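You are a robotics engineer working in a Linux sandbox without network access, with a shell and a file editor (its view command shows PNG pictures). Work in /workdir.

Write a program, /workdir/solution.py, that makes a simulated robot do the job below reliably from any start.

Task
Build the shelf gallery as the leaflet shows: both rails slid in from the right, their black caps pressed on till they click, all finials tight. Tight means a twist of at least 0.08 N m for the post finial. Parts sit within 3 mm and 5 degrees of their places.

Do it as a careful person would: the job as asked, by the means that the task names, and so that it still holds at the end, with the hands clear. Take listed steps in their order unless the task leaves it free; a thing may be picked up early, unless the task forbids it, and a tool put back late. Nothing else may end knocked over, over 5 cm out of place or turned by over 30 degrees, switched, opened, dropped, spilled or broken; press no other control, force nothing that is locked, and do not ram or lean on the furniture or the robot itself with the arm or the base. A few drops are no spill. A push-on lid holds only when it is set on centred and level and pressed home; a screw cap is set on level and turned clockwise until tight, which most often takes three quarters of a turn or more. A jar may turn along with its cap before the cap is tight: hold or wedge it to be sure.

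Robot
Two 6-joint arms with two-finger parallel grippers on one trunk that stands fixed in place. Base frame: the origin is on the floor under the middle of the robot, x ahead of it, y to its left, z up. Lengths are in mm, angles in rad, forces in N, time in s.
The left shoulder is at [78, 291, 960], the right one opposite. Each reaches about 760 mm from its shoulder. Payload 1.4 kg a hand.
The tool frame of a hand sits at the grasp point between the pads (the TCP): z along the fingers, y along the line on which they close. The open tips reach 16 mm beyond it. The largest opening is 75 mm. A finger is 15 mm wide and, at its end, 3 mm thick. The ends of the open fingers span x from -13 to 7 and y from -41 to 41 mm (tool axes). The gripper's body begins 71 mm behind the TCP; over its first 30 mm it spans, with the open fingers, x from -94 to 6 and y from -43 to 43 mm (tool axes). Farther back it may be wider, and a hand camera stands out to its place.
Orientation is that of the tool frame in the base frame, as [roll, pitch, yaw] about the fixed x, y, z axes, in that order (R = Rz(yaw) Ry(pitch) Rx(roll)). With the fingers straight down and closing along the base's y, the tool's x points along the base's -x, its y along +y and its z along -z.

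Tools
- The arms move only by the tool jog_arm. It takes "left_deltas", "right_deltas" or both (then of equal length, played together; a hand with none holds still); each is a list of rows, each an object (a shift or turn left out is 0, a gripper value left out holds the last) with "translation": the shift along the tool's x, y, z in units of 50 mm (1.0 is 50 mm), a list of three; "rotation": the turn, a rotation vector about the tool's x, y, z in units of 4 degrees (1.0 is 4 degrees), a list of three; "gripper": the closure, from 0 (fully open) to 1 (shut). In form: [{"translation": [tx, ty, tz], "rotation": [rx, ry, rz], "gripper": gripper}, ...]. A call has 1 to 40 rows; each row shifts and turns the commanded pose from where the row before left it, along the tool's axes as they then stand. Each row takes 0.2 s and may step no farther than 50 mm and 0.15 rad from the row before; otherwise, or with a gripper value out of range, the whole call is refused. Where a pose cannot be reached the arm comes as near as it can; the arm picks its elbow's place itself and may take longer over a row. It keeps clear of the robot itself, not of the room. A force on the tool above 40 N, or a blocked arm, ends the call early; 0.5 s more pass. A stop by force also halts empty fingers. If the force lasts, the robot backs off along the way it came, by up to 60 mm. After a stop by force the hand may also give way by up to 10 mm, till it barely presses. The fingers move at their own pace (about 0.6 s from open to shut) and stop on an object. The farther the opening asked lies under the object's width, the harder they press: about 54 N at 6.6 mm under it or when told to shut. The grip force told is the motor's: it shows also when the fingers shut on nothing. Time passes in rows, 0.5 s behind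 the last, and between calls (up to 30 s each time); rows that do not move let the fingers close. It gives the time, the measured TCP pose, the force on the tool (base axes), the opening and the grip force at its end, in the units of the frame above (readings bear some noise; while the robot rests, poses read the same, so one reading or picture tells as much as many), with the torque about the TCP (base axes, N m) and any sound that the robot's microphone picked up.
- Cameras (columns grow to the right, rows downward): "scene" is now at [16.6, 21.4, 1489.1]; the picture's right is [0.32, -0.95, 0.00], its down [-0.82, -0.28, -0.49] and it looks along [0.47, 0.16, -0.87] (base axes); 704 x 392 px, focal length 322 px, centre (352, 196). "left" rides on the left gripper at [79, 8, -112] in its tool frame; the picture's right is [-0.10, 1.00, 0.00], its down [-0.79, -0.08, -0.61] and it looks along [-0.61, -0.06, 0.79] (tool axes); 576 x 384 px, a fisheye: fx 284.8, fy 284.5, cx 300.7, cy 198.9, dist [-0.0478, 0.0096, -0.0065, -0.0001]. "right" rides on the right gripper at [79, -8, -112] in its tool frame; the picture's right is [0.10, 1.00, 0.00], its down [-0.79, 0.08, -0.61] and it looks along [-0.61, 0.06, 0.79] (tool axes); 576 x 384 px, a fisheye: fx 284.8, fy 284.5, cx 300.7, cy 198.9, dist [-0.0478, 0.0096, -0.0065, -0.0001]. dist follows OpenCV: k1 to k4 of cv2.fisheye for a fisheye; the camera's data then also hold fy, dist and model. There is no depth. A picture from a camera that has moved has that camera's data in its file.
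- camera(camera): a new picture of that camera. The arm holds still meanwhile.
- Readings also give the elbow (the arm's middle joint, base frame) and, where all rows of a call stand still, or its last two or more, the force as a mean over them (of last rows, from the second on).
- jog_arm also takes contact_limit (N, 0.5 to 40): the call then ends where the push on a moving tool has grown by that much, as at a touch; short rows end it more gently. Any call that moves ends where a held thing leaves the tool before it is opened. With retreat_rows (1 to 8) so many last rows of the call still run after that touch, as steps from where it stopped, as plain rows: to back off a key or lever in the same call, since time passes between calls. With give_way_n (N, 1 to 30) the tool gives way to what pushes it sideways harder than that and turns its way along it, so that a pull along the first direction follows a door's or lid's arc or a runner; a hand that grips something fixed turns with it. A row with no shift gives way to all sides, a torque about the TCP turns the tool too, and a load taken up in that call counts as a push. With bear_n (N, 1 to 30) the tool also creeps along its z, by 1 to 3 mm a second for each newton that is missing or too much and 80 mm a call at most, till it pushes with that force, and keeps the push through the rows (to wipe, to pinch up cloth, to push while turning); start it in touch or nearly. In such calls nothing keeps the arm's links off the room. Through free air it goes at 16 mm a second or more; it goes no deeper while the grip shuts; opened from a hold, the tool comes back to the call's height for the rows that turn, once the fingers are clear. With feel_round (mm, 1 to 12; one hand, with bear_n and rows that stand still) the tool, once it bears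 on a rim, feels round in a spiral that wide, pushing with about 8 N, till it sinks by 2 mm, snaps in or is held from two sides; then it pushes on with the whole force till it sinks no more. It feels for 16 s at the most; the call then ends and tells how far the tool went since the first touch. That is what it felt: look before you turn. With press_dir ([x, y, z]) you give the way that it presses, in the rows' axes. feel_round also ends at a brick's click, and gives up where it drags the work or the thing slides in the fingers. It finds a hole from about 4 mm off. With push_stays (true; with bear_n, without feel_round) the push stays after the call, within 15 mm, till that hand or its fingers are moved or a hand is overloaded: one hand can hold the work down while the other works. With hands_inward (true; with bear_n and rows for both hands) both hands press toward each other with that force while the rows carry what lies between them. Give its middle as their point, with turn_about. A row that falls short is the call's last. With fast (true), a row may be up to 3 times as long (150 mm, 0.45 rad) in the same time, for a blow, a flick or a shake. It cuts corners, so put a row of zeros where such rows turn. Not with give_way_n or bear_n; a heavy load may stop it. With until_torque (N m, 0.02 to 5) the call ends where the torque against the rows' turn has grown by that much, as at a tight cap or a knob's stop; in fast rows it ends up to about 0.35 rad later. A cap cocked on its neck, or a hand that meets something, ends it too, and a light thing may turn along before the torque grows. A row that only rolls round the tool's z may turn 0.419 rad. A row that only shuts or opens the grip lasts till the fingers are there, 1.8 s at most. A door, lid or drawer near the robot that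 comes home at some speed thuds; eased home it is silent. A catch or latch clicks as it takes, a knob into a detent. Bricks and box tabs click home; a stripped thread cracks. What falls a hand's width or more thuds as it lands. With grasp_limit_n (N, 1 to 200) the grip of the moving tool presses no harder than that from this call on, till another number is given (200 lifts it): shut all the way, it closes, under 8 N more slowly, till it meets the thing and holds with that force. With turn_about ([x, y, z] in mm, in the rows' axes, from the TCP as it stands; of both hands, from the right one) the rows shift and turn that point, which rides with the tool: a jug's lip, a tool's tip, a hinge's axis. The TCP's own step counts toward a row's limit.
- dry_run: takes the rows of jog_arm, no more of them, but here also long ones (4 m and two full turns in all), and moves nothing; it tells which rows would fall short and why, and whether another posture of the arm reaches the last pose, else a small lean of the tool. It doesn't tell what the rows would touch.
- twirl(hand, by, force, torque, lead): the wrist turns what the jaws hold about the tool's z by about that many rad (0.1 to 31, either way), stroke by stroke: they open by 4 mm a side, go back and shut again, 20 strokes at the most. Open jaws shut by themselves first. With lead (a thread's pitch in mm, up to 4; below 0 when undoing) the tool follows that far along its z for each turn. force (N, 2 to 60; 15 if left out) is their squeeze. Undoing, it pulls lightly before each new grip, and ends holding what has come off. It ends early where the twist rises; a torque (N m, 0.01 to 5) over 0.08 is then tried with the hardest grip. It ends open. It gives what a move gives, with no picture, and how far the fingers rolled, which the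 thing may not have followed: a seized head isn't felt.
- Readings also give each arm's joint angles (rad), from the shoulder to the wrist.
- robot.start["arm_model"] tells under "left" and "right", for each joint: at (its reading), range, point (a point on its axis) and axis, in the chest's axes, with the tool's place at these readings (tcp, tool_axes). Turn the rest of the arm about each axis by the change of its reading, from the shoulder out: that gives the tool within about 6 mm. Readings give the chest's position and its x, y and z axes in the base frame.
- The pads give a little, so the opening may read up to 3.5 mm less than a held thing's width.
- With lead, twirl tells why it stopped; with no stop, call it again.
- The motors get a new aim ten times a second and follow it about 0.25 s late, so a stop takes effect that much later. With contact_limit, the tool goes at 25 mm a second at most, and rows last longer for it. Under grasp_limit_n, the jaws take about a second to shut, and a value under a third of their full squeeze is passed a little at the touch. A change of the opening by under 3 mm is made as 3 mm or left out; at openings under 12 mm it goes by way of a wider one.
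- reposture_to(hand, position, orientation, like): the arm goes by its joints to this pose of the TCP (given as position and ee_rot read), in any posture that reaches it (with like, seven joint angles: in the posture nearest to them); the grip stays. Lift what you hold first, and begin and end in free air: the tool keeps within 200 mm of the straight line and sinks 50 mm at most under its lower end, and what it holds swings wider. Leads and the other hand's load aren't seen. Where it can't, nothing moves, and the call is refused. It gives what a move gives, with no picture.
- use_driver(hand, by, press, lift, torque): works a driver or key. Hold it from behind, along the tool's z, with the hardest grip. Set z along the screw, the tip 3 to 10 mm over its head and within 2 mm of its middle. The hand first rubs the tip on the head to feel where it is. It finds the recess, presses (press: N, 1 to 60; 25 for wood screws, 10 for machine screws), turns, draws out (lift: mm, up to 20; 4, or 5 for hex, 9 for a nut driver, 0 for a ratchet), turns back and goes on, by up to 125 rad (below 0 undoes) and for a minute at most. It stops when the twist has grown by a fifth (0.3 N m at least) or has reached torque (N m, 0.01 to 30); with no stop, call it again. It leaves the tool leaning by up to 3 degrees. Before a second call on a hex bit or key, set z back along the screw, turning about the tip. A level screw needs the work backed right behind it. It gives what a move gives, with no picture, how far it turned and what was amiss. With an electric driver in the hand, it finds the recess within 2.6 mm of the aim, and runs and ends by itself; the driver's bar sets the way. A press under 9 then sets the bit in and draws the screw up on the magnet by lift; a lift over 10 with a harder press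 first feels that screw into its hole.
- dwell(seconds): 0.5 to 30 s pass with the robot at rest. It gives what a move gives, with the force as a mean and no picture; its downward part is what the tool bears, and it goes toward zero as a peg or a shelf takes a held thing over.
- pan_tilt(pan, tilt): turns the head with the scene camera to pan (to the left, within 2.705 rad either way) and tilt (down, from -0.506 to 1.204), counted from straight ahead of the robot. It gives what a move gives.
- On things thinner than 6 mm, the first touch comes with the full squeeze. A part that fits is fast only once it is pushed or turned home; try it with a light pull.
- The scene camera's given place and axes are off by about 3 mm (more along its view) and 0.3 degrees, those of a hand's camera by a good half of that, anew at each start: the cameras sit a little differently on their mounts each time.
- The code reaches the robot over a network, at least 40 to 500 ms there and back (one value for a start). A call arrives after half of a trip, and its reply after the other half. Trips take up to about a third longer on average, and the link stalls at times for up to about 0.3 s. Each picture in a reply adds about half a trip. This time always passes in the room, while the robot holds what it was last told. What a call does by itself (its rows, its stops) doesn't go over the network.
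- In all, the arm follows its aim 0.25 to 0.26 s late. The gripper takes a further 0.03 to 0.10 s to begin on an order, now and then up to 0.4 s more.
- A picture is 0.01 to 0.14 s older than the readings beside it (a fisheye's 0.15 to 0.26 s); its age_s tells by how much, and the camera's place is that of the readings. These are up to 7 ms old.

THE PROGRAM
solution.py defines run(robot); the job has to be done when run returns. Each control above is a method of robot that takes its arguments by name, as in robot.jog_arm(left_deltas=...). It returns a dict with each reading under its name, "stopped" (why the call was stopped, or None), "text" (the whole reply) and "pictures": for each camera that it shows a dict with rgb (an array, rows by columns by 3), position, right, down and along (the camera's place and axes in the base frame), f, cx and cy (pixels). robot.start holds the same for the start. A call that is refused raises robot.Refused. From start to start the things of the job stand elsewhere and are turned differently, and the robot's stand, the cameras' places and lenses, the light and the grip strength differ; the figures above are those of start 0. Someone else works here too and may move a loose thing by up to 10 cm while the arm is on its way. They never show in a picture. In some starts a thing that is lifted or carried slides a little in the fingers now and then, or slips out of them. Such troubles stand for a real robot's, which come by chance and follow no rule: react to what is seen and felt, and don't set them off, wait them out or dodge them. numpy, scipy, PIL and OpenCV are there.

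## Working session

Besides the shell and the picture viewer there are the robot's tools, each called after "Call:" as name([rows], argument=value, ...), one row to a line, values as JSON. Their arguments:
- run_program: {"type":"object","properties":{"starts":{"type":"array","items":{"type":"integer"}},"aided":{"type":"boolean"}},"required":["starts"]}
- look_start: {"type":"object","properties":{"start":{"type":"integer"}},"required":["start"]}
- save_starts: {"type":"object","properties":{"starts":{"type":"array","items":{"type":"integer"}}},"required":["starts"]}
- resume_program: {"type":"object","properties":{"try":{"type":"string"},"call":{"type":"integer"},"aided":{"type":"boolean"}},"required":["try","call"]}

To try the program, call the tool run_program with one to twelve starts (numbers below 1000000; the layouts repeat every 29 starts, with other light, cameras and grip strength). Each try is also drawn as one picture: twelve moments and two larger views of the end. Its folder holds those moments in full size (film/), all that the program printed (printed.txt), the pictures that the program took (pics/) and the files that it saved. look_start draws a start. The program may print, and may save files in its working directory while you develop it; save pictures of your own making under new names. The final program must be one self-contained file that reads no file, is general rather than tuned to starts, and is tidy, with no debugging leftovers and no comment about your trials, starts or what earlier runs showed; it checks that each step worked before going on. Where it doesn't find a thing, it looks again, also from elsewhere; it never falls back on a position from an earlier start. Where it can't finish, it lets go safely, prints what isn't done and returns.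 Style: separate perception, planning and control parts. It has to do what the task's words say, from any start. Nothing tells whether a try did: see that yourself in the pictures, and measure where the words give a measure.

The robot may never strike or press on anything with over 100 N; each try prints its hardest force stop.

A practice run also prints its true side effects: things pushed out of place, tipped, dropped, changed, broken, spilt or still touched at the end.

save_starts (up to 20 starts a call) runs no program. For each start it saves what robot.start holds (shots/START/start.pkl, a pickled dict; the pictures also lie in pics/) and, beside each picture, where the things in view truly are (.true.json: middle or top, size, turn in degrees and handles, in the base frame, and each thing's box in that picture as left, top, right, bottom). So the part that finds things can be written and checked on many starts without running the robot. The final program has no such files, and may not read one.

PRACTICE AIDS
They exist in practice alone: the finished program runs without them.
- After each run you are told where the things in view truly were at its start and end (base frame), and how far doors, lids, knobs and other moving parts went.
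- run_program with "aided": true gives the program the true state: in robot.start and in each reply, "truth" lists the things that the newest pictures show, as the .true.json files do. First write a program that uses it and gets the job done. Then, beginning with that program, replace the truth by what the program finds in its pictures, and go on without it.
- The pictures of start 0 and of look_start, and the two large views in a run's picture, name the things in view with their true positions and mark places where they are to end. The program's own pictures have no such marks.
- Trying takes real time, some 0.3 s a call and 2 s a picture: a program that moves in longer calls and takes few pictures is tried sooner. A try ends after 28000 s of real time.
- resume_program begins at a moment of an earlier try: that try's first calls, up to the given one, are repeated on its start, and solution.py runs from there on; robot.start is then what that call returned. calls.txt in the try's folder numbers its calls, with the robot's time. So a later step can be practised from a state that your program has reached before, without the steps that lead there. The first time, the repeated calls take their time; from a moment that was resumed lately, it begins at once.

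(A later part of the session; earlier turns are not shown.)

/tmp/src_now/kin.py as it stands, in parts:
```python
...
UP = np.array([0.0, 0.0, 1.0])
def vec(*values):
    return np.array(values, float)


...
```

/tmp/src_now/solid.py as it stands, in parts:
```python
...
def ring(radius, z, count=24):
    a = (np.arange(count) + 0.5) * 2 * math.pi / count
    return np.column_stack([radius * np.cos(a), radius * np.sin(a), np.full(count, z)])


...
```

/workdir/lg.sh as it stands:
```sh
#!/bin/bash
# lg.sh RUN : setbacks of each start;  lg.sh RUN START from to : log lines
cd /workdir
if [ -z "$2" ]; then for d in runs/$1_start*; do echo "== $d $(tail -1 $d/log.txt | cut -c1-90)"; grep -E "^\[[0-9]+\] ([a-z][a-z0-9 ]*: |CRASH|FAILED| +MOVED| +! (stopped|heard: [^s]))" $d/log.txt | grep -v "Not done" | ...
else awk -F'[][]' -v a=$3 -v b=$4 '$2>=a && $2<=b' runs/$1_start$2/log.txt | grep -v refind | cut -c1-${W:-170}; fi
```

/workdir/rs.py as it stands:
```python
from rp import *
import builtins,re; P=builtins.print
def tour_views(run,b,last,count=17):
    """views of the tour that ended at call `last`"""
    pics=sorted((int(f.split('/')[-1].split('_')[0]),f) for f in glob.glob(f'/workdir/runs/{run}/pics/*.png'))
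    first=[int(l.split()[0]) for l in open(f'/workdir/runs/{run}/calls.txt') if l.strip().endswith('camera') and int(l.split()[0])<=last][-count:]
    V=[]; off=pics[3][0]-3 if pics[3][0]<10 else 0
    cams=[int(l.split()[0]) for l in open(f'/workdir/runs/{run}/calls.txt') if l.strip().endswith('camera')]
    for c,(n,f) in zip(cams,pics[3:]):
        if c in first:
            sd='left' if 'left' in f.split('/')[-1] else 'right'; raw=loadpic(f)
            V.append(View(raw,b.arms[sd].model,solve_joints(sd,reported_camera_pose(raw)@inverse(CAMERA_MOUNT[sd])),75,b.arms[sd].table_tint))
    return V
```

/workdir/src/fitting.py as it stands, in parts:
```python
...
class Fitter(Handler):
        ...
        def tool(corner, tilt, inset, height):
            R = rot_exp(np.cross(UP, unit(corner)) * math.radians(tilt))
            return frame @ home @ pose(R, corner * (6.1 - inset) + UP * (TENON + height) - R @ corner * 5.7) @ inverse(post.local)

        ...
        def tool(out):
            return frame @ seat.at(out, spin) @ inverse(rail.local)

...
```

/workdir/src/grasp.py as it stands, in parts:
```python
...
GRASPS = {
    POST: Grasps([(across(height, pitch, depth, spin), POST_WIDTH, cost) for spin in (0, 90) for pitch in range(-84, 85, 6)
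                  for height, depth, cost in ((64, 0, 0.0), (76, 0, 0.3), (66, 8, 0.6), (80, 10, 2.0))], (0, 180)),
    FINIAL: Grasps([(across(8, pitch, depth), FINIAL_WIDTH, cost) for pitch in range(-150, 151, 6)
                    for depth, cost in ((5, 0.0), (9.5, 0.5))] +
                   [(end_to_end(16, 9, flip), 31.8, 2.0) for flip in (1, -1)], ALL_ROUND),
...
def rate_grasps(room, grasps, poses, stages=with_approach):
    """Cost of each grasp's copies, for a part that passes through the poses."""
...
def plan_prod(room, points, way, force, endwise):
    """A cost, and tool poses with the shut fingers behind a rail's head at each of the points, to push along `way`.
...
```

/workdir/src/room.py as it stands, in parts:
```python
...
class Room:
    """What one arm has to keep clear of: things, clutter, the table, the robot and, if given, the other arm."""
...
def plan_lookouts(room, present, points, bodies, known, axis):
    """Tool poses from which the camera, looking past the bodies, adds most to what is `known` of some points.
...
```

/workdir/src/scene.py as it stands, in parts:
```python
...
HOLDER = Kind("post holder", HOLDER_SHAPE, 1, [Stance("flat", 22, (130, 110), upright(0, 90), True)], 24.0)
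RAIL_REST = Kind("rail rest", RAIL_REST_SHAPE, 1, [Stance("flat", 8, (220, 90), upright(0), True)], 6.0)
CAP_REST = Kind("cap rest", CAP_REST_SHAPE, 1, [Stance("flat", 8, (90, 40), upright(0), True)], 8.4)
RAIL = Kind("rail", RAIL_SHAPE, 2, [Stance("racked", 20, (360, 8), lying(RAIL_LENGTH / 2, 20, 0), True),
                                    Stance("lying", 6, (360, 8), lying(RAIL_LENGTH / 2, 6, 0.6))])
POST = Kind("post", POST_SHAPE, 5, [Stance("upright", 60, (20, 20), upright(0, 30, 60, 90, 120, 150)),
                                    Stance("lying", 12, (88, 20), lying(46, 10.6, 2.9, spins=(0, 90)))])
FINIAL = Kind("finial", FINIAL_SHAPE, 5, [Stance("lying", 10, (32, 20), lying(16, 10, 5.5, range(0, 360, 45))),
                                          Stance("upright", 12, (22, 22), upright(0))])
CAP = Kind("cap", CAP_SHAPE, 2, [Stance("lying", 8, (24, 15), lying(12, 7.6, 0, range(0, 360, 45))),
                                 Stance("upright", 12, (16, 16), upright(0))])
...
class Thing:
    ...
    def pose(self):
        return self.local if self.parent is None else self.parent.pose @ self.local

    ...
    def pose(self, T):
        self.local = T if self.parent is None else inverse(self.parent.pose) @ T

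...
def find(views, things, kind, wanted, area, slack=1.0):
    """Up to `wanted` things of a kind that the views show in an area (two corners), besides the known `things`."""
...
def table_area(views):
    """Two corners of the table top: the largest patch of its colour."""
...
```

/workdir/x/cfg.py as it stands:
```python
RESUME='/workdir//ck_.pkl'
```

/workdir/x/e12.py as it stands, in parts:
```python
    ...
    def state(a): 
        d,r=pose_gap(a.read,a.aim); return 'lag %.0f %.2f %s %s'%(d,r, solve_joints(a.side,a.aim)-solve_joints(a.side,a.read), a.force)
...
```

Call:
run_program(starts=[29,34,41,54,30,38,40,43,44,46,47,48], aided=true)

```text
start 29: the program ran to its end; ended at 3844 s after 1620 calls; force stops 0; side effects: none; picture: runs/041_start29/film.png
truly, at the start (base frame, mm): oak shelf board middle [568.0, 107.0, 742.0], turned -100.0 degrees; gallery post middle [630.0, 388.0, 778.0], turned 119.0 degrees; gallery post middle [767.0, 388.0, 778.0], turned -156.0 degrees; gallery post middle [359.0, 424.0, 778.0], turned 55.0 degrees; gallery post middle [467.0, 518.0, 778.0], turned 90.0 degrees; gallery post middle [519.0, 359.0, 778.0], turned 173.0 degrees; gallery rail middle [358.0, -45.0, 750.0], turned -179.0 degrees; gallery rail middle [408.0, -44.0, 750.0], turned -179.0 degrees; post finial middle [482.0, -187.0, 740.0], turned -82.0 degrees; post finial middle [525.0, -151.0, 740.0], turned 68.0 degrees; post finial middle [564.0, -239.0, 740.0], turned 49.0 degrees; post finial middle [686.0, -158.0, 740.0], turned 144.0 degrees; post finial middle [570.0, -313.0, 740.0], turned -33.0 degrees; rail end cap middle [365.0, 221.0, 746.0], turned 166.0 degrees; rail end cap middle [414.0, 209.0, 746.0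], turned 166.0 degrees; end cap rest middle [391.0, 215.0, 735.0], turned -104.0 degrees
truly, at the end (base frame, mm): oak shelf board middle [567.0, 111.0, 742.0], turned -101.0 degrees; gallery post middle [538.0, 198.0, 785.0], turned 77.0 degrees; gallery post middle [554.0, 276.0, 785.0], turned 77.0 degrees; gallery post middle [491.0, -37.0, 785.0], turned 79.0 degrees; gallery post middle [507.0, 41.0, 785.0], turned 76.0 degrees; gallery post middle [523.0, 119.0, 785.0], turned -104.0 degrees; gallery rail middle [524.0, 125.0, 775.0], turned 169.0 degrees; gallery rail middle [524.0, 125.0, 807.0], turned 169.0 degrees; post finial middle [491.0, -37.0, 840.0], turned 166.0 degrees; post finial middle [523.0, 119.0, 840.0], turned 167.0 degrees; post finial middle [538.0, 198.0, 840.0], turned -175.0 degrees; post finial middle [507.0, 41.0, 840.0], turned 168.0 degrees; post finial middle [554.0, 276.0, 840.0], turned -179.0 degrees; rail end cap middle [558.0, 300.0, 807.0], turned 169.0 degrees; rail end cap middle [559.0, 300.0, 775.0], turned 168.0 degrees; post holder middle [550.0, 455.0, 742.0], turned -90.0 degrees
[1620] The shelf gallery is built.

start 34: the program ran to its end; ended at 4689 s after 1976 calls; force stops 0; side effects: none; picture: runs/041_start34/film.png
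truly, at the start (base frame, mm): oak shelf board middle [557.0, 171.0, 742.0], turned 109.0 degrees; gallery post middle [317.0, 336.0, 778.0], turned 148.0 degrees; gallery post middle [320.0, 255.0, 778.0], turned -141.0 degrees; gallery post middle [371.0, 491.0, 778.0], turned -64.0 degrees; gallery post middle [541.0, 655.0, 778.0], turned -62.0 degrees; gallery post middle [664.0, 604.0, 778.0], turned -150.0 degrees; gallery rail middle [323.0, -1.0, 750.0], turned -174.0 degrees; gallery rail middle [372.0, 4.0, 750.0], turned -174.0 degrees; post finial middle [514.0, -79.0, 740.0], turned -70.0 degrees; post finial middle [508.0, -197.0, 740.0], turned -55.0 degrees; post finial middle [374.0, -226.0, 740.0], turned -108.0 degrees; post finial middle [604.0, -123.0, 740.0], turned -18.0 degrees; post finial middle [722.0, -226.0, 740.0], turned -42.0 degrees; rail end cap middle [346.0, 418.0, 746.0], turned -180.0 degrees; rail end cap middle [396.0, 419.0, 746.0], turned -180.0 degrees; end cap rest middle [372.0, 419.0, 735.0], turned -90.0 degrees
truly, at the end (base frame, mm): oak shelf board middle [558.0, 169.0, 742.0], turned 109.0 degrees; gallery post middle [574.0, 260.0, 785.0], turned 108.0 degrees; gallery post middle [600.0, 183.0, 785.0], turned -73.0 degrees; gallery post middle [626.0, 108.0, 785.0], turned -73.0 degrees; gallery post middle [652.0, 32.0, 785.0], turned -74.0 degrees; gallery post middle [548.0, 335.0, 785.0], turned 106.0 degrees; gallery rail middle [601.0, 179.0, 775.0], turned 19.0 degrees; gallery rail middle [602.0, 179.0, 807.0], turned 19.0 degrees; post finial middle [626.0, 108.0, 840.0], turned -158.0 degrees; post finial middle [600.0, 183.0, 840.0], turned -171.0 degrees; post finial middle [652.0, 32.0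, 840.0], turned -176.0 degrees; post finial middle [548.0, 335.0, 840.0], turned 164.0 degrees; post finial middle [574.0, 260.0, 840.0], turned -130.0 degrees; rail end cap middle [660.0, 10.0, 775.0], turned -161.0 degrees; rail end cap middle [660.0, 10.0, 807.0], turned -161.0 degrees; end cap rest middle [370.0, 419.0, 735.0], turned -89.0 degrees
[1976] The shelf gallery is built.

start 41: the program ran to its end; ended at 3707 s after 1681 calls; force stops 0; side effects: none; picture: runs/041_start41/film.png
truly, at the start (base frame, mm): oak shelf board middle [408.0, 150.0, 742.0], turned -91.0 degrees; gallery post middle [243.0, 520.0, 778.0], turned -19.0 degrees; gallery post middle [603.0, 344.0, 778.0], turned 178.0 degrees; gallery post middle [348.0, 604.0, 778.0], turned -75.0 degrees; gallery post middle [266.0, 326.0, 778.0], turned 161.0 degrees; gallery post middle [203.0, 328.0, 778.0], turned 117.0 degrees; gallery rail middle [224.0, 106.0, 750.0], turned 176.0 degrees; gallery rail middle [274.0, 103.0, 750.0], turned 176.0 degrees; post finial middle [456.0, -142.0, 740.0], turned 72.0 degrees; post finial middle [418.0, -278.0, 740.0], turned -149.0 degrees; post finial middle [500.0, -365.0, 740.0], turned 64.0 degrees; post finial middle [693.0, -103.0, 740.0], turned -155.0 degrees; post finial middle [595.0, -129.0, 740.0], turned -18.0 degrees; rail end cap middle [219.0, 440.0, 746.0], turned 171.0 degrees; rail end cap middle [269.0, 433.0, 746.0], turned 171.0 degrees; rail rest middle [249.0, 101.0, 740.0], turned -94.0 degrees
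truly, at the end (base frame, mm): oak shelf board middle [408.0, 151.0, 742.0], turned -91.0 degrees; gallery post middle [363.0, 152.0, 785.0], turned -93.0 degrees; gallery post middle [367.0, 312.0, 785.0], turned -94.0 degrees; gallery post middle [361.0, 72.0, 785.0], turned 88.0 degrees; gallery post middle [359.0, -8.0, 785.0], turned 89.0 degrees; gallery post middle [364.0, 232.0, 785.0], turned 87.0 degrees; gallery rail middle [363.0, 158.0, 807.0], turned 179.0 degrees; gallery rail middle [363.0, 158.0, 775.0], turned 179.0 degrees; post finial middle [361.0, 72.0, 840.0], turned -144.0 degrees; post finial middle [363.0, 152.0, 840.0], turned 162.0 degrees; post finial middle [359.0, -8.0, 840.0], turned -95.0 degrees; post finial middle [364.0, 232.0, 840.0], turned -158.0 degrees; post finial middle [367.0, 312.0, 840.0], turned -112.0 degrees; rail end cap middle [368.0, 336.0, 775.0], turned -1.0 degrees; rail end cap middle [367.0, 336.0, 807.0], turned -1.0 degrees; end cap rest middle [242.0, 436.0, 735.0], turned -98.0 degrees
[1681] The shelf gallery is built.

start 54: the simulator could not run this start; take another

start 30: the program ran to its end; ended at 3612 s after 1573 calls; force stops 0; side effects: none; picture: runs/041_start30/film.png
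truly, at the start (base frame, mm): oak shelf board middle [526.0, 193.0, 742.0], turned -79.0 degrees; gallery post middle [374.0, 391.0, 778.0], turned -168.0 degrees; gallery post middle [349.0, 336.0, 778.0], turned 158.0 degrees; gallery post middle [255.0, 207.0, 778.0], turned 139.0 degrees; gallery post middle [354.0, 452.0, 778.0], turned 49.0 degrees; gallery post middle [270.0, 470.0, 778.0], turned 131.0 degrees; gallery rail middle [319.0, 108.0, 750.0], turned 174.0 degrees; gallery rail middle [368.0, 102.0, 750.0], turned 174.0 degrees; post finial middle [431.0, -90.0, 740.0], turned 81.0 degrees; post finial middle [483.0, -140.0, 740.0], turned 43.0 degrees; post finial middle [387.0, -192.0, 740.0], turned -51.0 degrees; post finial middle [589.0, -123.0, 740.0], turned 175.0 degrees; post finial middle [690.0, -74.0, 740.0], turned -161.0 degrees; rail end cap middle [265.0, 392.0, 746.0], turned -174.0 degrees; rail end cap middle [315.0, 397.0, 746.0], turned -174.0 degrees; rail rest middle [344.0, 102.0, 740.0], turned -96.0 degrees
truly, at the end (base frame, mm): oak shelf board middle [525.0, 194.0, 742.0], turned -79.0 degrees; gallery post middle [511.0, 29.0, 785.0], turned -79.0 degrees; gallery post middle [466.0, 264.0, 785.0], turned 99.0 degrees; gallery post middle [481.0, 186.0, 785.0], turned 101.0 degrees; gallery post middle [451.0, 343.0, 785.0], turned -79.0 degrees; gallery post middle [496.0, 107.0, 785.0], turned 98.0 degrees; gallery rail middle [480.0, 191.0, 807.0], turned -169.0 degrees; gallery rail middle [480.0, 191.0, 775.0], turned -169.0 degrees; post finial middle [496.0, 107.0, 840.0], turned 179.0 degrees; post finial middle [481.0, 186.0, 840.0], turned -160.0 degrees; post finial middle [511.0, 29.0, 840.0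], turned 163.0 degrees; post finial middle [451.0, 343.0, 840.0], turned -119.0 degrees; post finial middle [466.0, 264.0, 840.0], turned -137.0 degrees; rail end cap middle [446.0, 367.0, 807.0], turned -169.0 degrees; rail end cap middle [447.0, 367.0, 775.0], turned -169.0 degrees; end cap rest middle [289.0, 395.0, 735.0], turned -83.0 degrees
[1573] The shelf gallery is built.

start 38: the simulator could not run this start; take another

start 40: the program ran to its end; ended at 4525 s after 1896 calls; force stops 0; side effects: none; picture: runs/041_start40/film.png
truly, at the start (base frame, mm): oak shelf board middle [598.0, 50.0, 742.0], turned -88.0 degrees; gallery post middle [500.0, 308.0, 778.0], turned 48.0 degrees; gallery post middle [555.0, 295.0, 778.0], turned 145.0 degrees; gallery post middle [451.0, 434.0, 778.0], turned -4.0 degrees; gallery post middle [460.0, 247.0, 778.0], turned 110.0 degrees; gallery post middle [381.0, 427.0, 778.0], turned 78.0 degrees; gallery rail middle [410.0, -49.0, 750.0], turned -174.0 degrees; gallery rail middle [460.0, -43.0, 750.0], turned -174.0 degrees; post finial middle [549.0, -239.0, 740.0], turned -17.0 degrees; post finial middle [552.0, -389.0, 740.0], turned -65.0 degrees; post finial middle [661.0, -444.0, 740.0], turned 17.0 degrees; post finial middle [611.0, -230.0, 740.0], turned 174.0 degrees; post finial middle [686.0, -233.0, 740.0], turned 35.0 degrees; rail end cap middle [364.0, 322.0, 746.0], turned -172.0 degrees; rail end cap middle [414.0, 330.0, 746.0], turned -172.0 degrees; end cap rest middle [390.0, 326.0, 735.0], turned -82.0 degrees
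truly, at the end (base frame, mm): oak shelf board middle [596.0, 52.0, 742.0], turned -89.0 degrees; gallery post middle [551.0, 51.0, 785.0], turned 89.0 degrees; gallery post middle [548.0, 211.0, 785.0], turned -90.0 degrees; gallery post middle [549.0, 131.0, 785.0], turned 89.0 degrees; gallery post middle [553.0, -29.0, 785.0], turned 91.0 degrees; gallery post middle [555.0, -109.0, 785.0], turned 91.0 degrees; gallery rail middle [551.0, 57.0, 775.0], turned -179.0 degrees; gallery rail middle [552.0, 57.0, 807.0], turned -179.0 degrees; post finial middle [553.0, -29.0, 840.0], turned 158.0 degrees; post finial middle [551.0, 51.0, 840.0], turned 166.0 degrees; post finial middle [549.0, 131.0, 840.0], turned 173.0 degrees; post finial middle [555.0, -109.0, 840.0], turned 129.0 degrees; post finial middle [548.0, 211.0, 840.0], turned -145.0 degrees; rail end cap middle [548.0, 235.0, 807.0], turned -179.0 degrees; rail end cap middle [548.0, 235.0, 775.0], turned 1.0 degrees; end cap rest middle [396.0, 324.0, 735.0], turned -85.0 degrees
[1896] The shelf gallery is built.

start 43: the simulator could not run this start; take another

start 44: the simulator could not run this start; take another

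start 46: the program ran to its end; ended at 3521 s after 1451 calls; force stops 0; side effects: none; picture: runs/041_start46/film.png
truly, at the start (base frame, mm): oak shelf board middle [537.0, 221.0, 742.0], turned -102.0 degrees; gallery post middle [665.0, 574.0, 778.0], turned 118.0 degrees; gallery post middle [368.0, 340.0, 778.0], turned -51.0 degrees; gallery post middle [604.0, 513.0, 778.0], turned 73.0 degrees; gallery post middle [333.0, 625.0, 778.0], turned 63.0 degrees; gallery post middle [313.0, 501.0, 778.0], turned 76.0 degrees; gallery rail middle [329.0, 59.0, 750.0], turned -178.0 degrees; gallery rail middle [379.0, 61.0, 750.0], turned -178.0 degrees; post finial middle [454.0, -30.0, 740.0], turned -70.0 degrees; post finial middle [556.0, -116.0, 740.0], turned -39.0 degrees; post finial middle [523.0, -197.0, 746.0], turned 72.0 degrees; post finial middle [584.0, -24.0, 740.0], turned 140.0 degrees; post finial middle [625.0, -171.0, 740.0], turned 5.0 degrees; rail end cap middle [298.0, 402.0, 746.0], turned -155.0 degrees; rail end cap middle [344.0, 423.0, 746.0], turned -155.0 degrees; end cap rest middle [322.0, 413.0, 735.0], turned -65.0 degrees
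truly, at the end (base frame, mm): oak shelf board middle [537.0, 222.0, 742.0], turned -102.0 degrees; gallery post middle [459.0, 76.0, 785.0], turned 77.0 degrees; gallery post middle [527.0, 388.0, 785.0], turned 76.0 degrees; gallery post middle [476.0, 154.0, 785.0], turned 78.0 degrees; gallery post middle [510.0, 310.0, 785.0], turned -105.0 degrees; gallery post middle [493.0, 232.0, 785.0], turned -104.0 degrees; gallery rail middle [494.0, 237.0, 807.0], turned 168.0 degrees; gallery rail middle [494.0, 236.0, 775.0], turned 168.0 degrees; post finial middle [527.0, 388.0, 840.0], turned 167.0 degrees; post finial middle [493.0, 232.0, 840.0], turned -137.0 degrees; post finial middle [459.0, 76.0, 840.0], turned 99.0 degrees; post finial middle [510.0, 310.0, 840.0], turned -124.0 degrees; post finial middle [476.0, 154.0, 840.0], turned 156.0 degrees; rail end cap middle [531.0, 411.0, 807.0], turned 168.0 degrees; rail end cap middle [531.0, 411.0, 775.0], turned 168.0 degrees; end cap rest middle [322.0, 413.0, 735.0], turned -65.0 degrees
[1451] The shelf gallery is built.

start 47: the program ran to its end; ended at 4485 s after 1821 calls; force stops 0; side effects: none; picture: runs/041_start47/film.png
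truly, at the start (base frame, mm): oak shelf board middle [499.0, 145.0, 742.0], turned 89.0 degrees; gallery post middle [567.0, 558.0, 778.0], turned 151.0 degrees; gallery post middle [638.0, 216.0, 778.0], turned 135.0 degrees; gallery post middle [574.0, 412.0, 778.0], turned 40.0 degrees; gallery post middle [319.0, 228.0, 778.0], turned 67.0 degrees; gallery post middle [324.0, 466.0, 778.0], turned 49.0 degrees; gallery rail middle [317.0, -47.0, 750.0], turned 171.0 degrees; gallery rail middle [366.0, -55.0, 750.0], turned 171.0 degrees; post finial middle [630.0, -83.0, 740.0], turned -20.0 degrees; post finial middle [402.0, -312.0, 740.0], turned 131.0 degrees; post finial middle [499.0, -347.0, 740.0], turned -25.0 degrees; post finial middle [693.0, -149.0, 740.0], turned -125.0 degrees; post finial middle [579.0, -139.0, 740.0], turned 165.0 degrees; rail end cap middle [330.0, 320.0, 746.0], turned -161.0 degrees; rail end cap middle [377.0, 336.0, 746.0], turned -161.0 degrees; end cap rest middle [355.0, 328.0, 735.0], turned -71.0 degrees
truly, at the end (base frame, mm): oak shelf board middle [499.0, 147.0, 742.0], turned 88.0 degrees; gallery post middle [546.0, 226.0, 785.0], turned 85.0 degrees; gallery post middle [548.0, 306.0, 785.0], turned -93.0 degrees; gallery post middle [544.0, 146.0, 785.0], turned -93.0 degrees; gallery post middle [539.0, -14.0, 785.0], turned 87.0 degrees; gallery post middle [542.0, 66.0, 785.0], turned 87.0 degrees; gallery rail middle [544.0, 141.0, 775.0], turned -2.0 degrees; gallery rail middle [544.0, 142.0, 807.0], turned -2.0 degrees; post finial middle [548.0, 306.0, 840.0], turned 144.0 degrees; post finial middle [544.0, 146.0, 840.0], turned -145.0 degrees; post finial middle [539.0, -14.0, 840.0],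 turned 161.0 degrees; post finial middle [546.0, 226.0, 840.0], turned -162.0 degrees; post finial middle [542.0, 66.0, 840.0], turned 74.0 degrees; rail end cap middle [539.0, -37.0, 775.0], turned 178.0 degrees; rail end cap middle [539.0, -37.0, 807.0], turned 178.0 degrees; end cap rest middle [354.0, 327.0, 735.0], turned -71.0 degrees
[1821] The shelf gallery is built.

start 48: the program ran to its end; ended at 4096 s after 1613 calls; force stops 0; side effects: none; picture: runs/041_start48/film.png
truly, at the start (base frame, mm): oak shelf board middle [468.0, 3.0, 742.0], turned -94.0 degrees; gallery post middle [274.0, 427.0, 778.0], turned 12.0 degrees; gallery post middle [452.0, 512.0, 778.0], turned -139.0 degrees; gallery post middle [566.0, 281.0, 778.0], turned 166.0 degrees; gallery post middle [322.0, 428.0, 778.0], turned -94.0 degrees; gallery post middle [498.0, 260.0, 778.0], turned 94.0 degrees; gallery rail middle [245.0, -2.0, 750.0], turned -179.0 degrees; gallery rail middle [295.0, -1.0, 750.0], turned -179.0 degrees; post finial middle [412.0, -280.0, 740.0], turned 152.0 degrees; post finial middle [331.0, -283.0, 740.0], turned 102.0 degrees; post finial middle [430.0, -416.0, 740.0], turned -60.0 degrees; post finial middle [556.0, -238.0, 740.0], turned 25.0 degrees; post finial middle [699.0, -268.0, 740.0], turned -135.0 degrees; rail end cap middle [289.0, 336.0, 746.0], turned -176.0 degrees; rail end cap middle [339.0, 339.0, 746.0], turned -176.0 degrees; end cap rest middle [315.0, 338.0, 735.0], turned -86.0 degrees
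truly, at the end (base frame, mm): oak shelf board middle [469.0, 4.0, 742.0], turned -95.0 degrees; gallery post middle [412.0, -152.0, 785.0], turned -95.0 degrees; gallery post middle [424.0, 7.0, 785.0], turned 84.0 degrees; gallery post middle [418.0, -73.0, 785.0], turned 83.0 degrees; gallery post middle [430.0, 87.0, 785.0], turned -96.0 degrees; gallery post middle [437.0, 167.0, 785.0], turned -95.0 degrees; gallery rail middle [425.0, 13.0, 775.0], turned 175.0 degrees; gallery rail middle [425.0, 13.0, 807.0], turned 175.0 degrees; post finial middle [418.0, -73.0, 840.0], turned 138.0 degrees; post finial middle [437.0, 167.0, 840.0], turned -162.0 degrees; post finial middle [430.0, 87.0, 840.0], turned -144.0 degrees; post finial middle [412.0, -152.0, 840.0], turned 170.0 degrees; post finial middle [424.0, 7.0, 840.0], turned 142.0 degrees; rail end cap middle [439.0, 191.0, 775.0], turned 175.0 degrees; rail end cap middle [439.0, 191.0, 807.0], turned 175.0 degrees; end cap rest middle [316.0, 337.0, 735.0], turned -86.0 degrees
[1613] The shelf gallery is built.
```

```bash
cd /workdir
ls -d runs/041*; for s in 54 38 43 44; do ls runs/041_start$s 2>/dev/null | head -3; tail -2 runs/041_start$s/log.txt 2>/dev/null | cut -c1-150; done; ./lg.sh 041; ls -d runs/036_start55; df -h /workdir | tail -1; du -sh runs
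```

```text
runs/041_start29
runs/041_start30
runs/041_start34
runs/041_start38
runs/041_start40
runs/041_start41
runs/041_start43
runs/041_start44
runs/041_start46
runs/041_start47
runs/041_start48
runs/041_start54
ck_130.pkl
ck_163.pkl
ck_192.pkl
[225]   inspect post 3 0.3 TRUE [0.4 0.1 0.4] yaw 0 tilt 0 board [556.0, 264.0]
[225] DONE post 3 t=398 TRUE [0.4 0.1 0.4] yaw 0 tilt 0 board [556.0, 264.0]
ck_106.pkl
ck_143.pkl
ck_178.pkl
[307]   inspect lower rail 0.1 TRUE [ 0.2 -0.2 -0.2] yaw -90 tilt 90 board [534.0, 55.0]
[307] DONE lower rail t=590 TRUE [ 0.2 -0.2 -0.2] yaw -90 tilt 90 board [534.0, 55.0]
ck_109.pkl
ck_144.pkl
ck_270.pkl
[353]     #38 head_evidence l rail's head 0.29/45 [-0.3 -1.2  4.3  0.1 -0.1  0. ] cams 1.1 0.2 0.3
[353] SURVEY {'board': 1, 'post holder': 1, 'rail rest': 1, 'cap rest': 1, 'rail': 2, 'post': 5, 'finial': 5, 'cap': 2} board [477.9   7.6] -84.2
ck_105.pkl
ck_142.pkl
ck_176.pkl
[302]   inspect lower rail -0.9 TRUE [ 0.6  0.2 -0.2] yaw -90 tilt 90 board [499.0, 213.0]
[302] DONE lower rail t=630 TRUE [ 0.6  0.2 -0.2] yaw -90 tilt 90 board [499.0, 213.0]
== runs/041_start29 [1620] The shelf gallery is built.
[812]    MOVED finial 6.1 [ 2.5  3.1  4.5 -0.8 -0.2 -0.1]
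== runs/041_start30 [1573] The shelf gallery is built.
== runs/041_start34 [1976] The shelf gallery is built.
[154]    MOVED post 24.5 [  3.1   2.6 -22.9  -6.   -2.2  -0.6]
[222]    MOVED post 13.6 [  0.1   5.4 -12.4  -0.1  -0.2   0.1]
[599] cap of the upper rail: no way to push on the rail's head
[613] cap of the upper rail: no way to push on the rail's head
[742]    ! stopped in row 6 (right hand): the arm was blocked; the commanded pose is now the measured one
[747] cap of the upper rail: stopped in row 6 (right hand): the arm was blocked; the commanded pose is now the measured one
[821]    ! stopped in row 6 (right hand): the arm was blocked; the commanded pose is now the measured one
[869]    MOVED finial 6.5 [ 6.6  0.4  0.7 -0.2 -0.4  0.1]
[1812]    MOVED finial 6.5 [ 0.   3.6 -5.8  2.6 -0.   0.2]
== runs/041_start38 [307] DONE lower rail t=590 TRUE [ 0.2 -0.2 -0.2] yaw -90 tilt 90 board [534.0, 55.0]
== runs/041_start40 [1896] The shelf gallery is built.
[431] upper rail: the rail does not slide
[810]    ! stopped in row 11 (right hand): the held thing left the tool; the commanded pose is now the measured one
[812] finial 4: the finial slipped out of the fingers
[1155]    ! stopped in row 7 (right hand): the held thing left the tool; the commanded pose is now the measured one
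[1157] finial 3: the finial slipped out of the fingers
[1676]    MOVED finial 6.3 [-0.1  0.7 -6.2 -1.8 -0.1 -0.2]
== runs/041_start41 [1681] The shelf gallery is built.
[223]    MOVED post 21.8 [  0.1   3.1 -21.6   5.4   0.   -0. ]
[233] post 3: a pose lay out of reach
[1012]    MOVED finial 7.9 [ 0.4 -3.2  7.3 -0.6 -0.1 -0.1]
[1501] finial 1: the finial does not go over its stud
== runs/041_start43 [353] SURVEY {'board': 1, 'post holder': 1, 'rail rest': 1, 'cap rest': 1, 'rail': 2, 'pos
[157]    ! stopped in row 26 (left hand): the held thing left the tool; the commanded pose is now the measured one
[159] post 2: the post slipped out of the fingers
[275] post 1: the post is not where it was
== runs/041_start44 [302] DONE lower rail t=630 TRUE [ 0.6  0.2 -0.2] yaw -90 tilt 90 board [499.0, 213.0]
== runs/041_start46 [1451] The shelf gallery is built.
[532]    MOVED finial 6.2 [-0.6 -3.8  3.6  4.3  0.2  0.4]
== runs/041_start47 [1821] The shelf gallery is built.
[645] cap of the upper rail: the cap did not snap on
[743] finial 1: a pose lies out of reach
[1188]    MOVED finial 19.6 [ -0.2  -0.1 -19.6   0.1  -0.3  -0.1]
[1377]    ! stopped in row 5 (right hand): the held thing left the tool; the commanded pose is now the measured one
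[1379] finial 4: the finial slipped out of the fingers
== runs/041_start48 [1613] The shelf gallery is built.
[225] post 3: the post did not go into its socket
[788]    ! stopped in row 6 (right hand): the held thing left the tool; the commanded pose is now the measured one
[790] finial 2: the finial slipped out of the fingers
== runs/041_start54 [225] DONE post 3 t=398 TRUE [0.4 0.1 0.4] yaw 0 tilt 0 board [556.0, 264.0]
runs/036_start55
/dev/vda        252G  4.6G   77G   6% /
3.0G	runs
```

```bash
free -m; cat /sys/fs/cgroup/memory.max /sys/fs/cgroup/memory.peak /sys/fs/cgroup/memory.events 2>/dev/null; dmesg 2>/dev/null | grep -iE "oom|killed" | tail -8 | cut -c1-220; cd /workdir; for s in 54 38 43 44 29; do stat -c '%y %n' runs/041_start$s/log.txt; done; ls runs/041_start38 | grep -vE "^(ck|my|sv)_"
```

```text
               total        used        free      shared  buff/cache   available
Mem:            3984         371        3515          13         338        3612
Swap:              0           0           0
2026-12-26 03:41:45.086108821 +0000 runs/041_start54/log.txt
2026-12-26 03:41:48.377761445 +0000 runs/041_start38/log.txt
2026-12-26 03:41:46.648619244 +0000 runs/041_start43/log.txt
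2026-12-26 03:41:38.630792146 +0000 runs/041_start44/log.txt
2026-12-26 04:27:07.960718706 +0000 runs/041_start29/log.txt
log.txt
pics
printed.txt
solution.py
```

```bash
cd /workdir && cat > t42.py <<'E'
from rs import *
import time,resource,tracemalloc
def mem(w): P(w,'rss',resource.getrusage(0).ru_maxrss//1000,'traced',[x//10**6 for x in tracemalloc.get_traced_memory()],'%.1f s'%(time.time()-T0[0])); tracemalloc.reset_peak(); T0[0]=time.time()
T0=[time.time()]; tracemalloc.start(); mem('start')
run='041_start29'; b=state(run,'ck_36.pkl'); V=tour_views(run,b,36); mem('views')
things=[b.board]
for kind in (HOLDER, RAIL_REST, CAP_REST, RAIL, POST, FINIAL, CAP): things+=find(V,things,kind,kind.count,b.area)
mem('find'); table_area(V); mem('area'); del V
m=b.arms['left'].model; room=Room(m,things,b.clutter)
for k in (POST,FINIAL,CAP,RAIL):
    t=[t for t in things if t.kind is k][0]; rate_grasps(room,GRASPS[k],[pose(p=vec(400,200,800))@pose(t.pose[:3,:3])]); mem(k.name)
plan_prod(room,[vec(450,100,800)]*4,vec(0,1,0),6,False); mem('prod')
plan_lookouts(room,m.tool(vec(0,0.2,1.5,1.3,0,0)),ring(5,0,4)+vec(450,100,800),[],np.eye(3)*.1,UP); mem('look')
E
python t42.py; grep -n "def distance" -A8 src/solid.py
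```

```text
start rss 94 traced [0, 0] 0.0 s
views rss 262 traced [143, 158] 1.3 s
find rss 344 traced [190, 228] 18.7 s
area rss 344 traced [205, 210] 0.1 s
post rss 344 traced [157, 205] 0.1 s
finial rss 344 traced [157, 171] 0.5 s
cap rss 344 traced [157, 171] 0.3 s
rail rss 344 traced [157, 179] 0.5 s
prod rss 344 traced [157, 167] 0.6 s
look rss 352 traced [157, 198] 0.5 s
55:    def distance(self, points):
56-        """Lower bound of the points' distance from the solid; negative inside."""
57-        return (points @ self.planes[:, :3].T + self.planes[:, 3]).max(-1)
58-
59-
60-def box(x, y, z):
61-    return Solid([(a, b, c) for a in x for b in y for c in z])
62-
63-
--
108:    def distance(self, points):
109-        return np.min([s.distance(points) for s in self.solids], axis=0)
110-
111-    def edge_samples(self, eye, spacing):
112-        """Points, tangents, inward directions, kinds and weights of the edges facing `eye`.
113-
114-        `spacing` is the angle between samples as the eye sees them."""
115-        a, b, n1, n2 = (self.edges[:, k] for k in range(4))
116-        sight = eye - (a + b) / 2
```

```bash
cd /workdir && wc -l src/* && cat b.sh build.py lg.sh
```

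```text
     1 src/ORDER
   241 src/arm.py
   182 src/bench.py
   142 src/calib.py
    36 src/cam.py
   218 src/edges.py
   286 src/fitting.py
   243 src/grasp.py
   189 src/handle.py
   108 src/job.py
   189 src/kin.py
    85 src/parts.py
   226 src/room.py
   422 src/scene.py
   144 src/solid.py
  2712 total
#!/bin/bash
# b.sh [runs/NNN_startS call]
cd /workdir; echo "RESUME='/workdir/$1/ck_$2.pkl'" > x/cfg.py; python build.py x/util.py x/cfg.py
import sys
parts=[open(f'/workdir/src/{f}.py').read() for f in open('/workdir/src/ORDER').read().split()]
parts+=[open(f).read() for f in sys.argv[1:]]
src=''.join(parts); compile(src,'solution.py','exec')
open('/workdir/solution.py','w').write(src); print(src.count('\n'),'lines')
#!/bin/bash
# lg.sh RUN : setbacks of each start;  lg.sh RUN START from to : log lines
cd /workdir
if [ -z "$2" ]; then for d in runs/$1_start*; do echo "== $d $(tail -1 $d/log.txt | cut -c1-90)"; grep -E "^\[[0-9]+\] ([a-z][a-z0-9 ]*: |CRASH|FAILED| +MOVED| +! (stopped|heard: [^s]))" $d/log.txt | grep -v "Not done" | cut -c1-130 | head -${N:-12}; done
else awk -F'[][]' -v a=$3 -v b=$4 '$2>=a && $2<=b' runs/$1_start$2/log.txt | grep -v refind | cut -c1-${W:-170}; fi
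```

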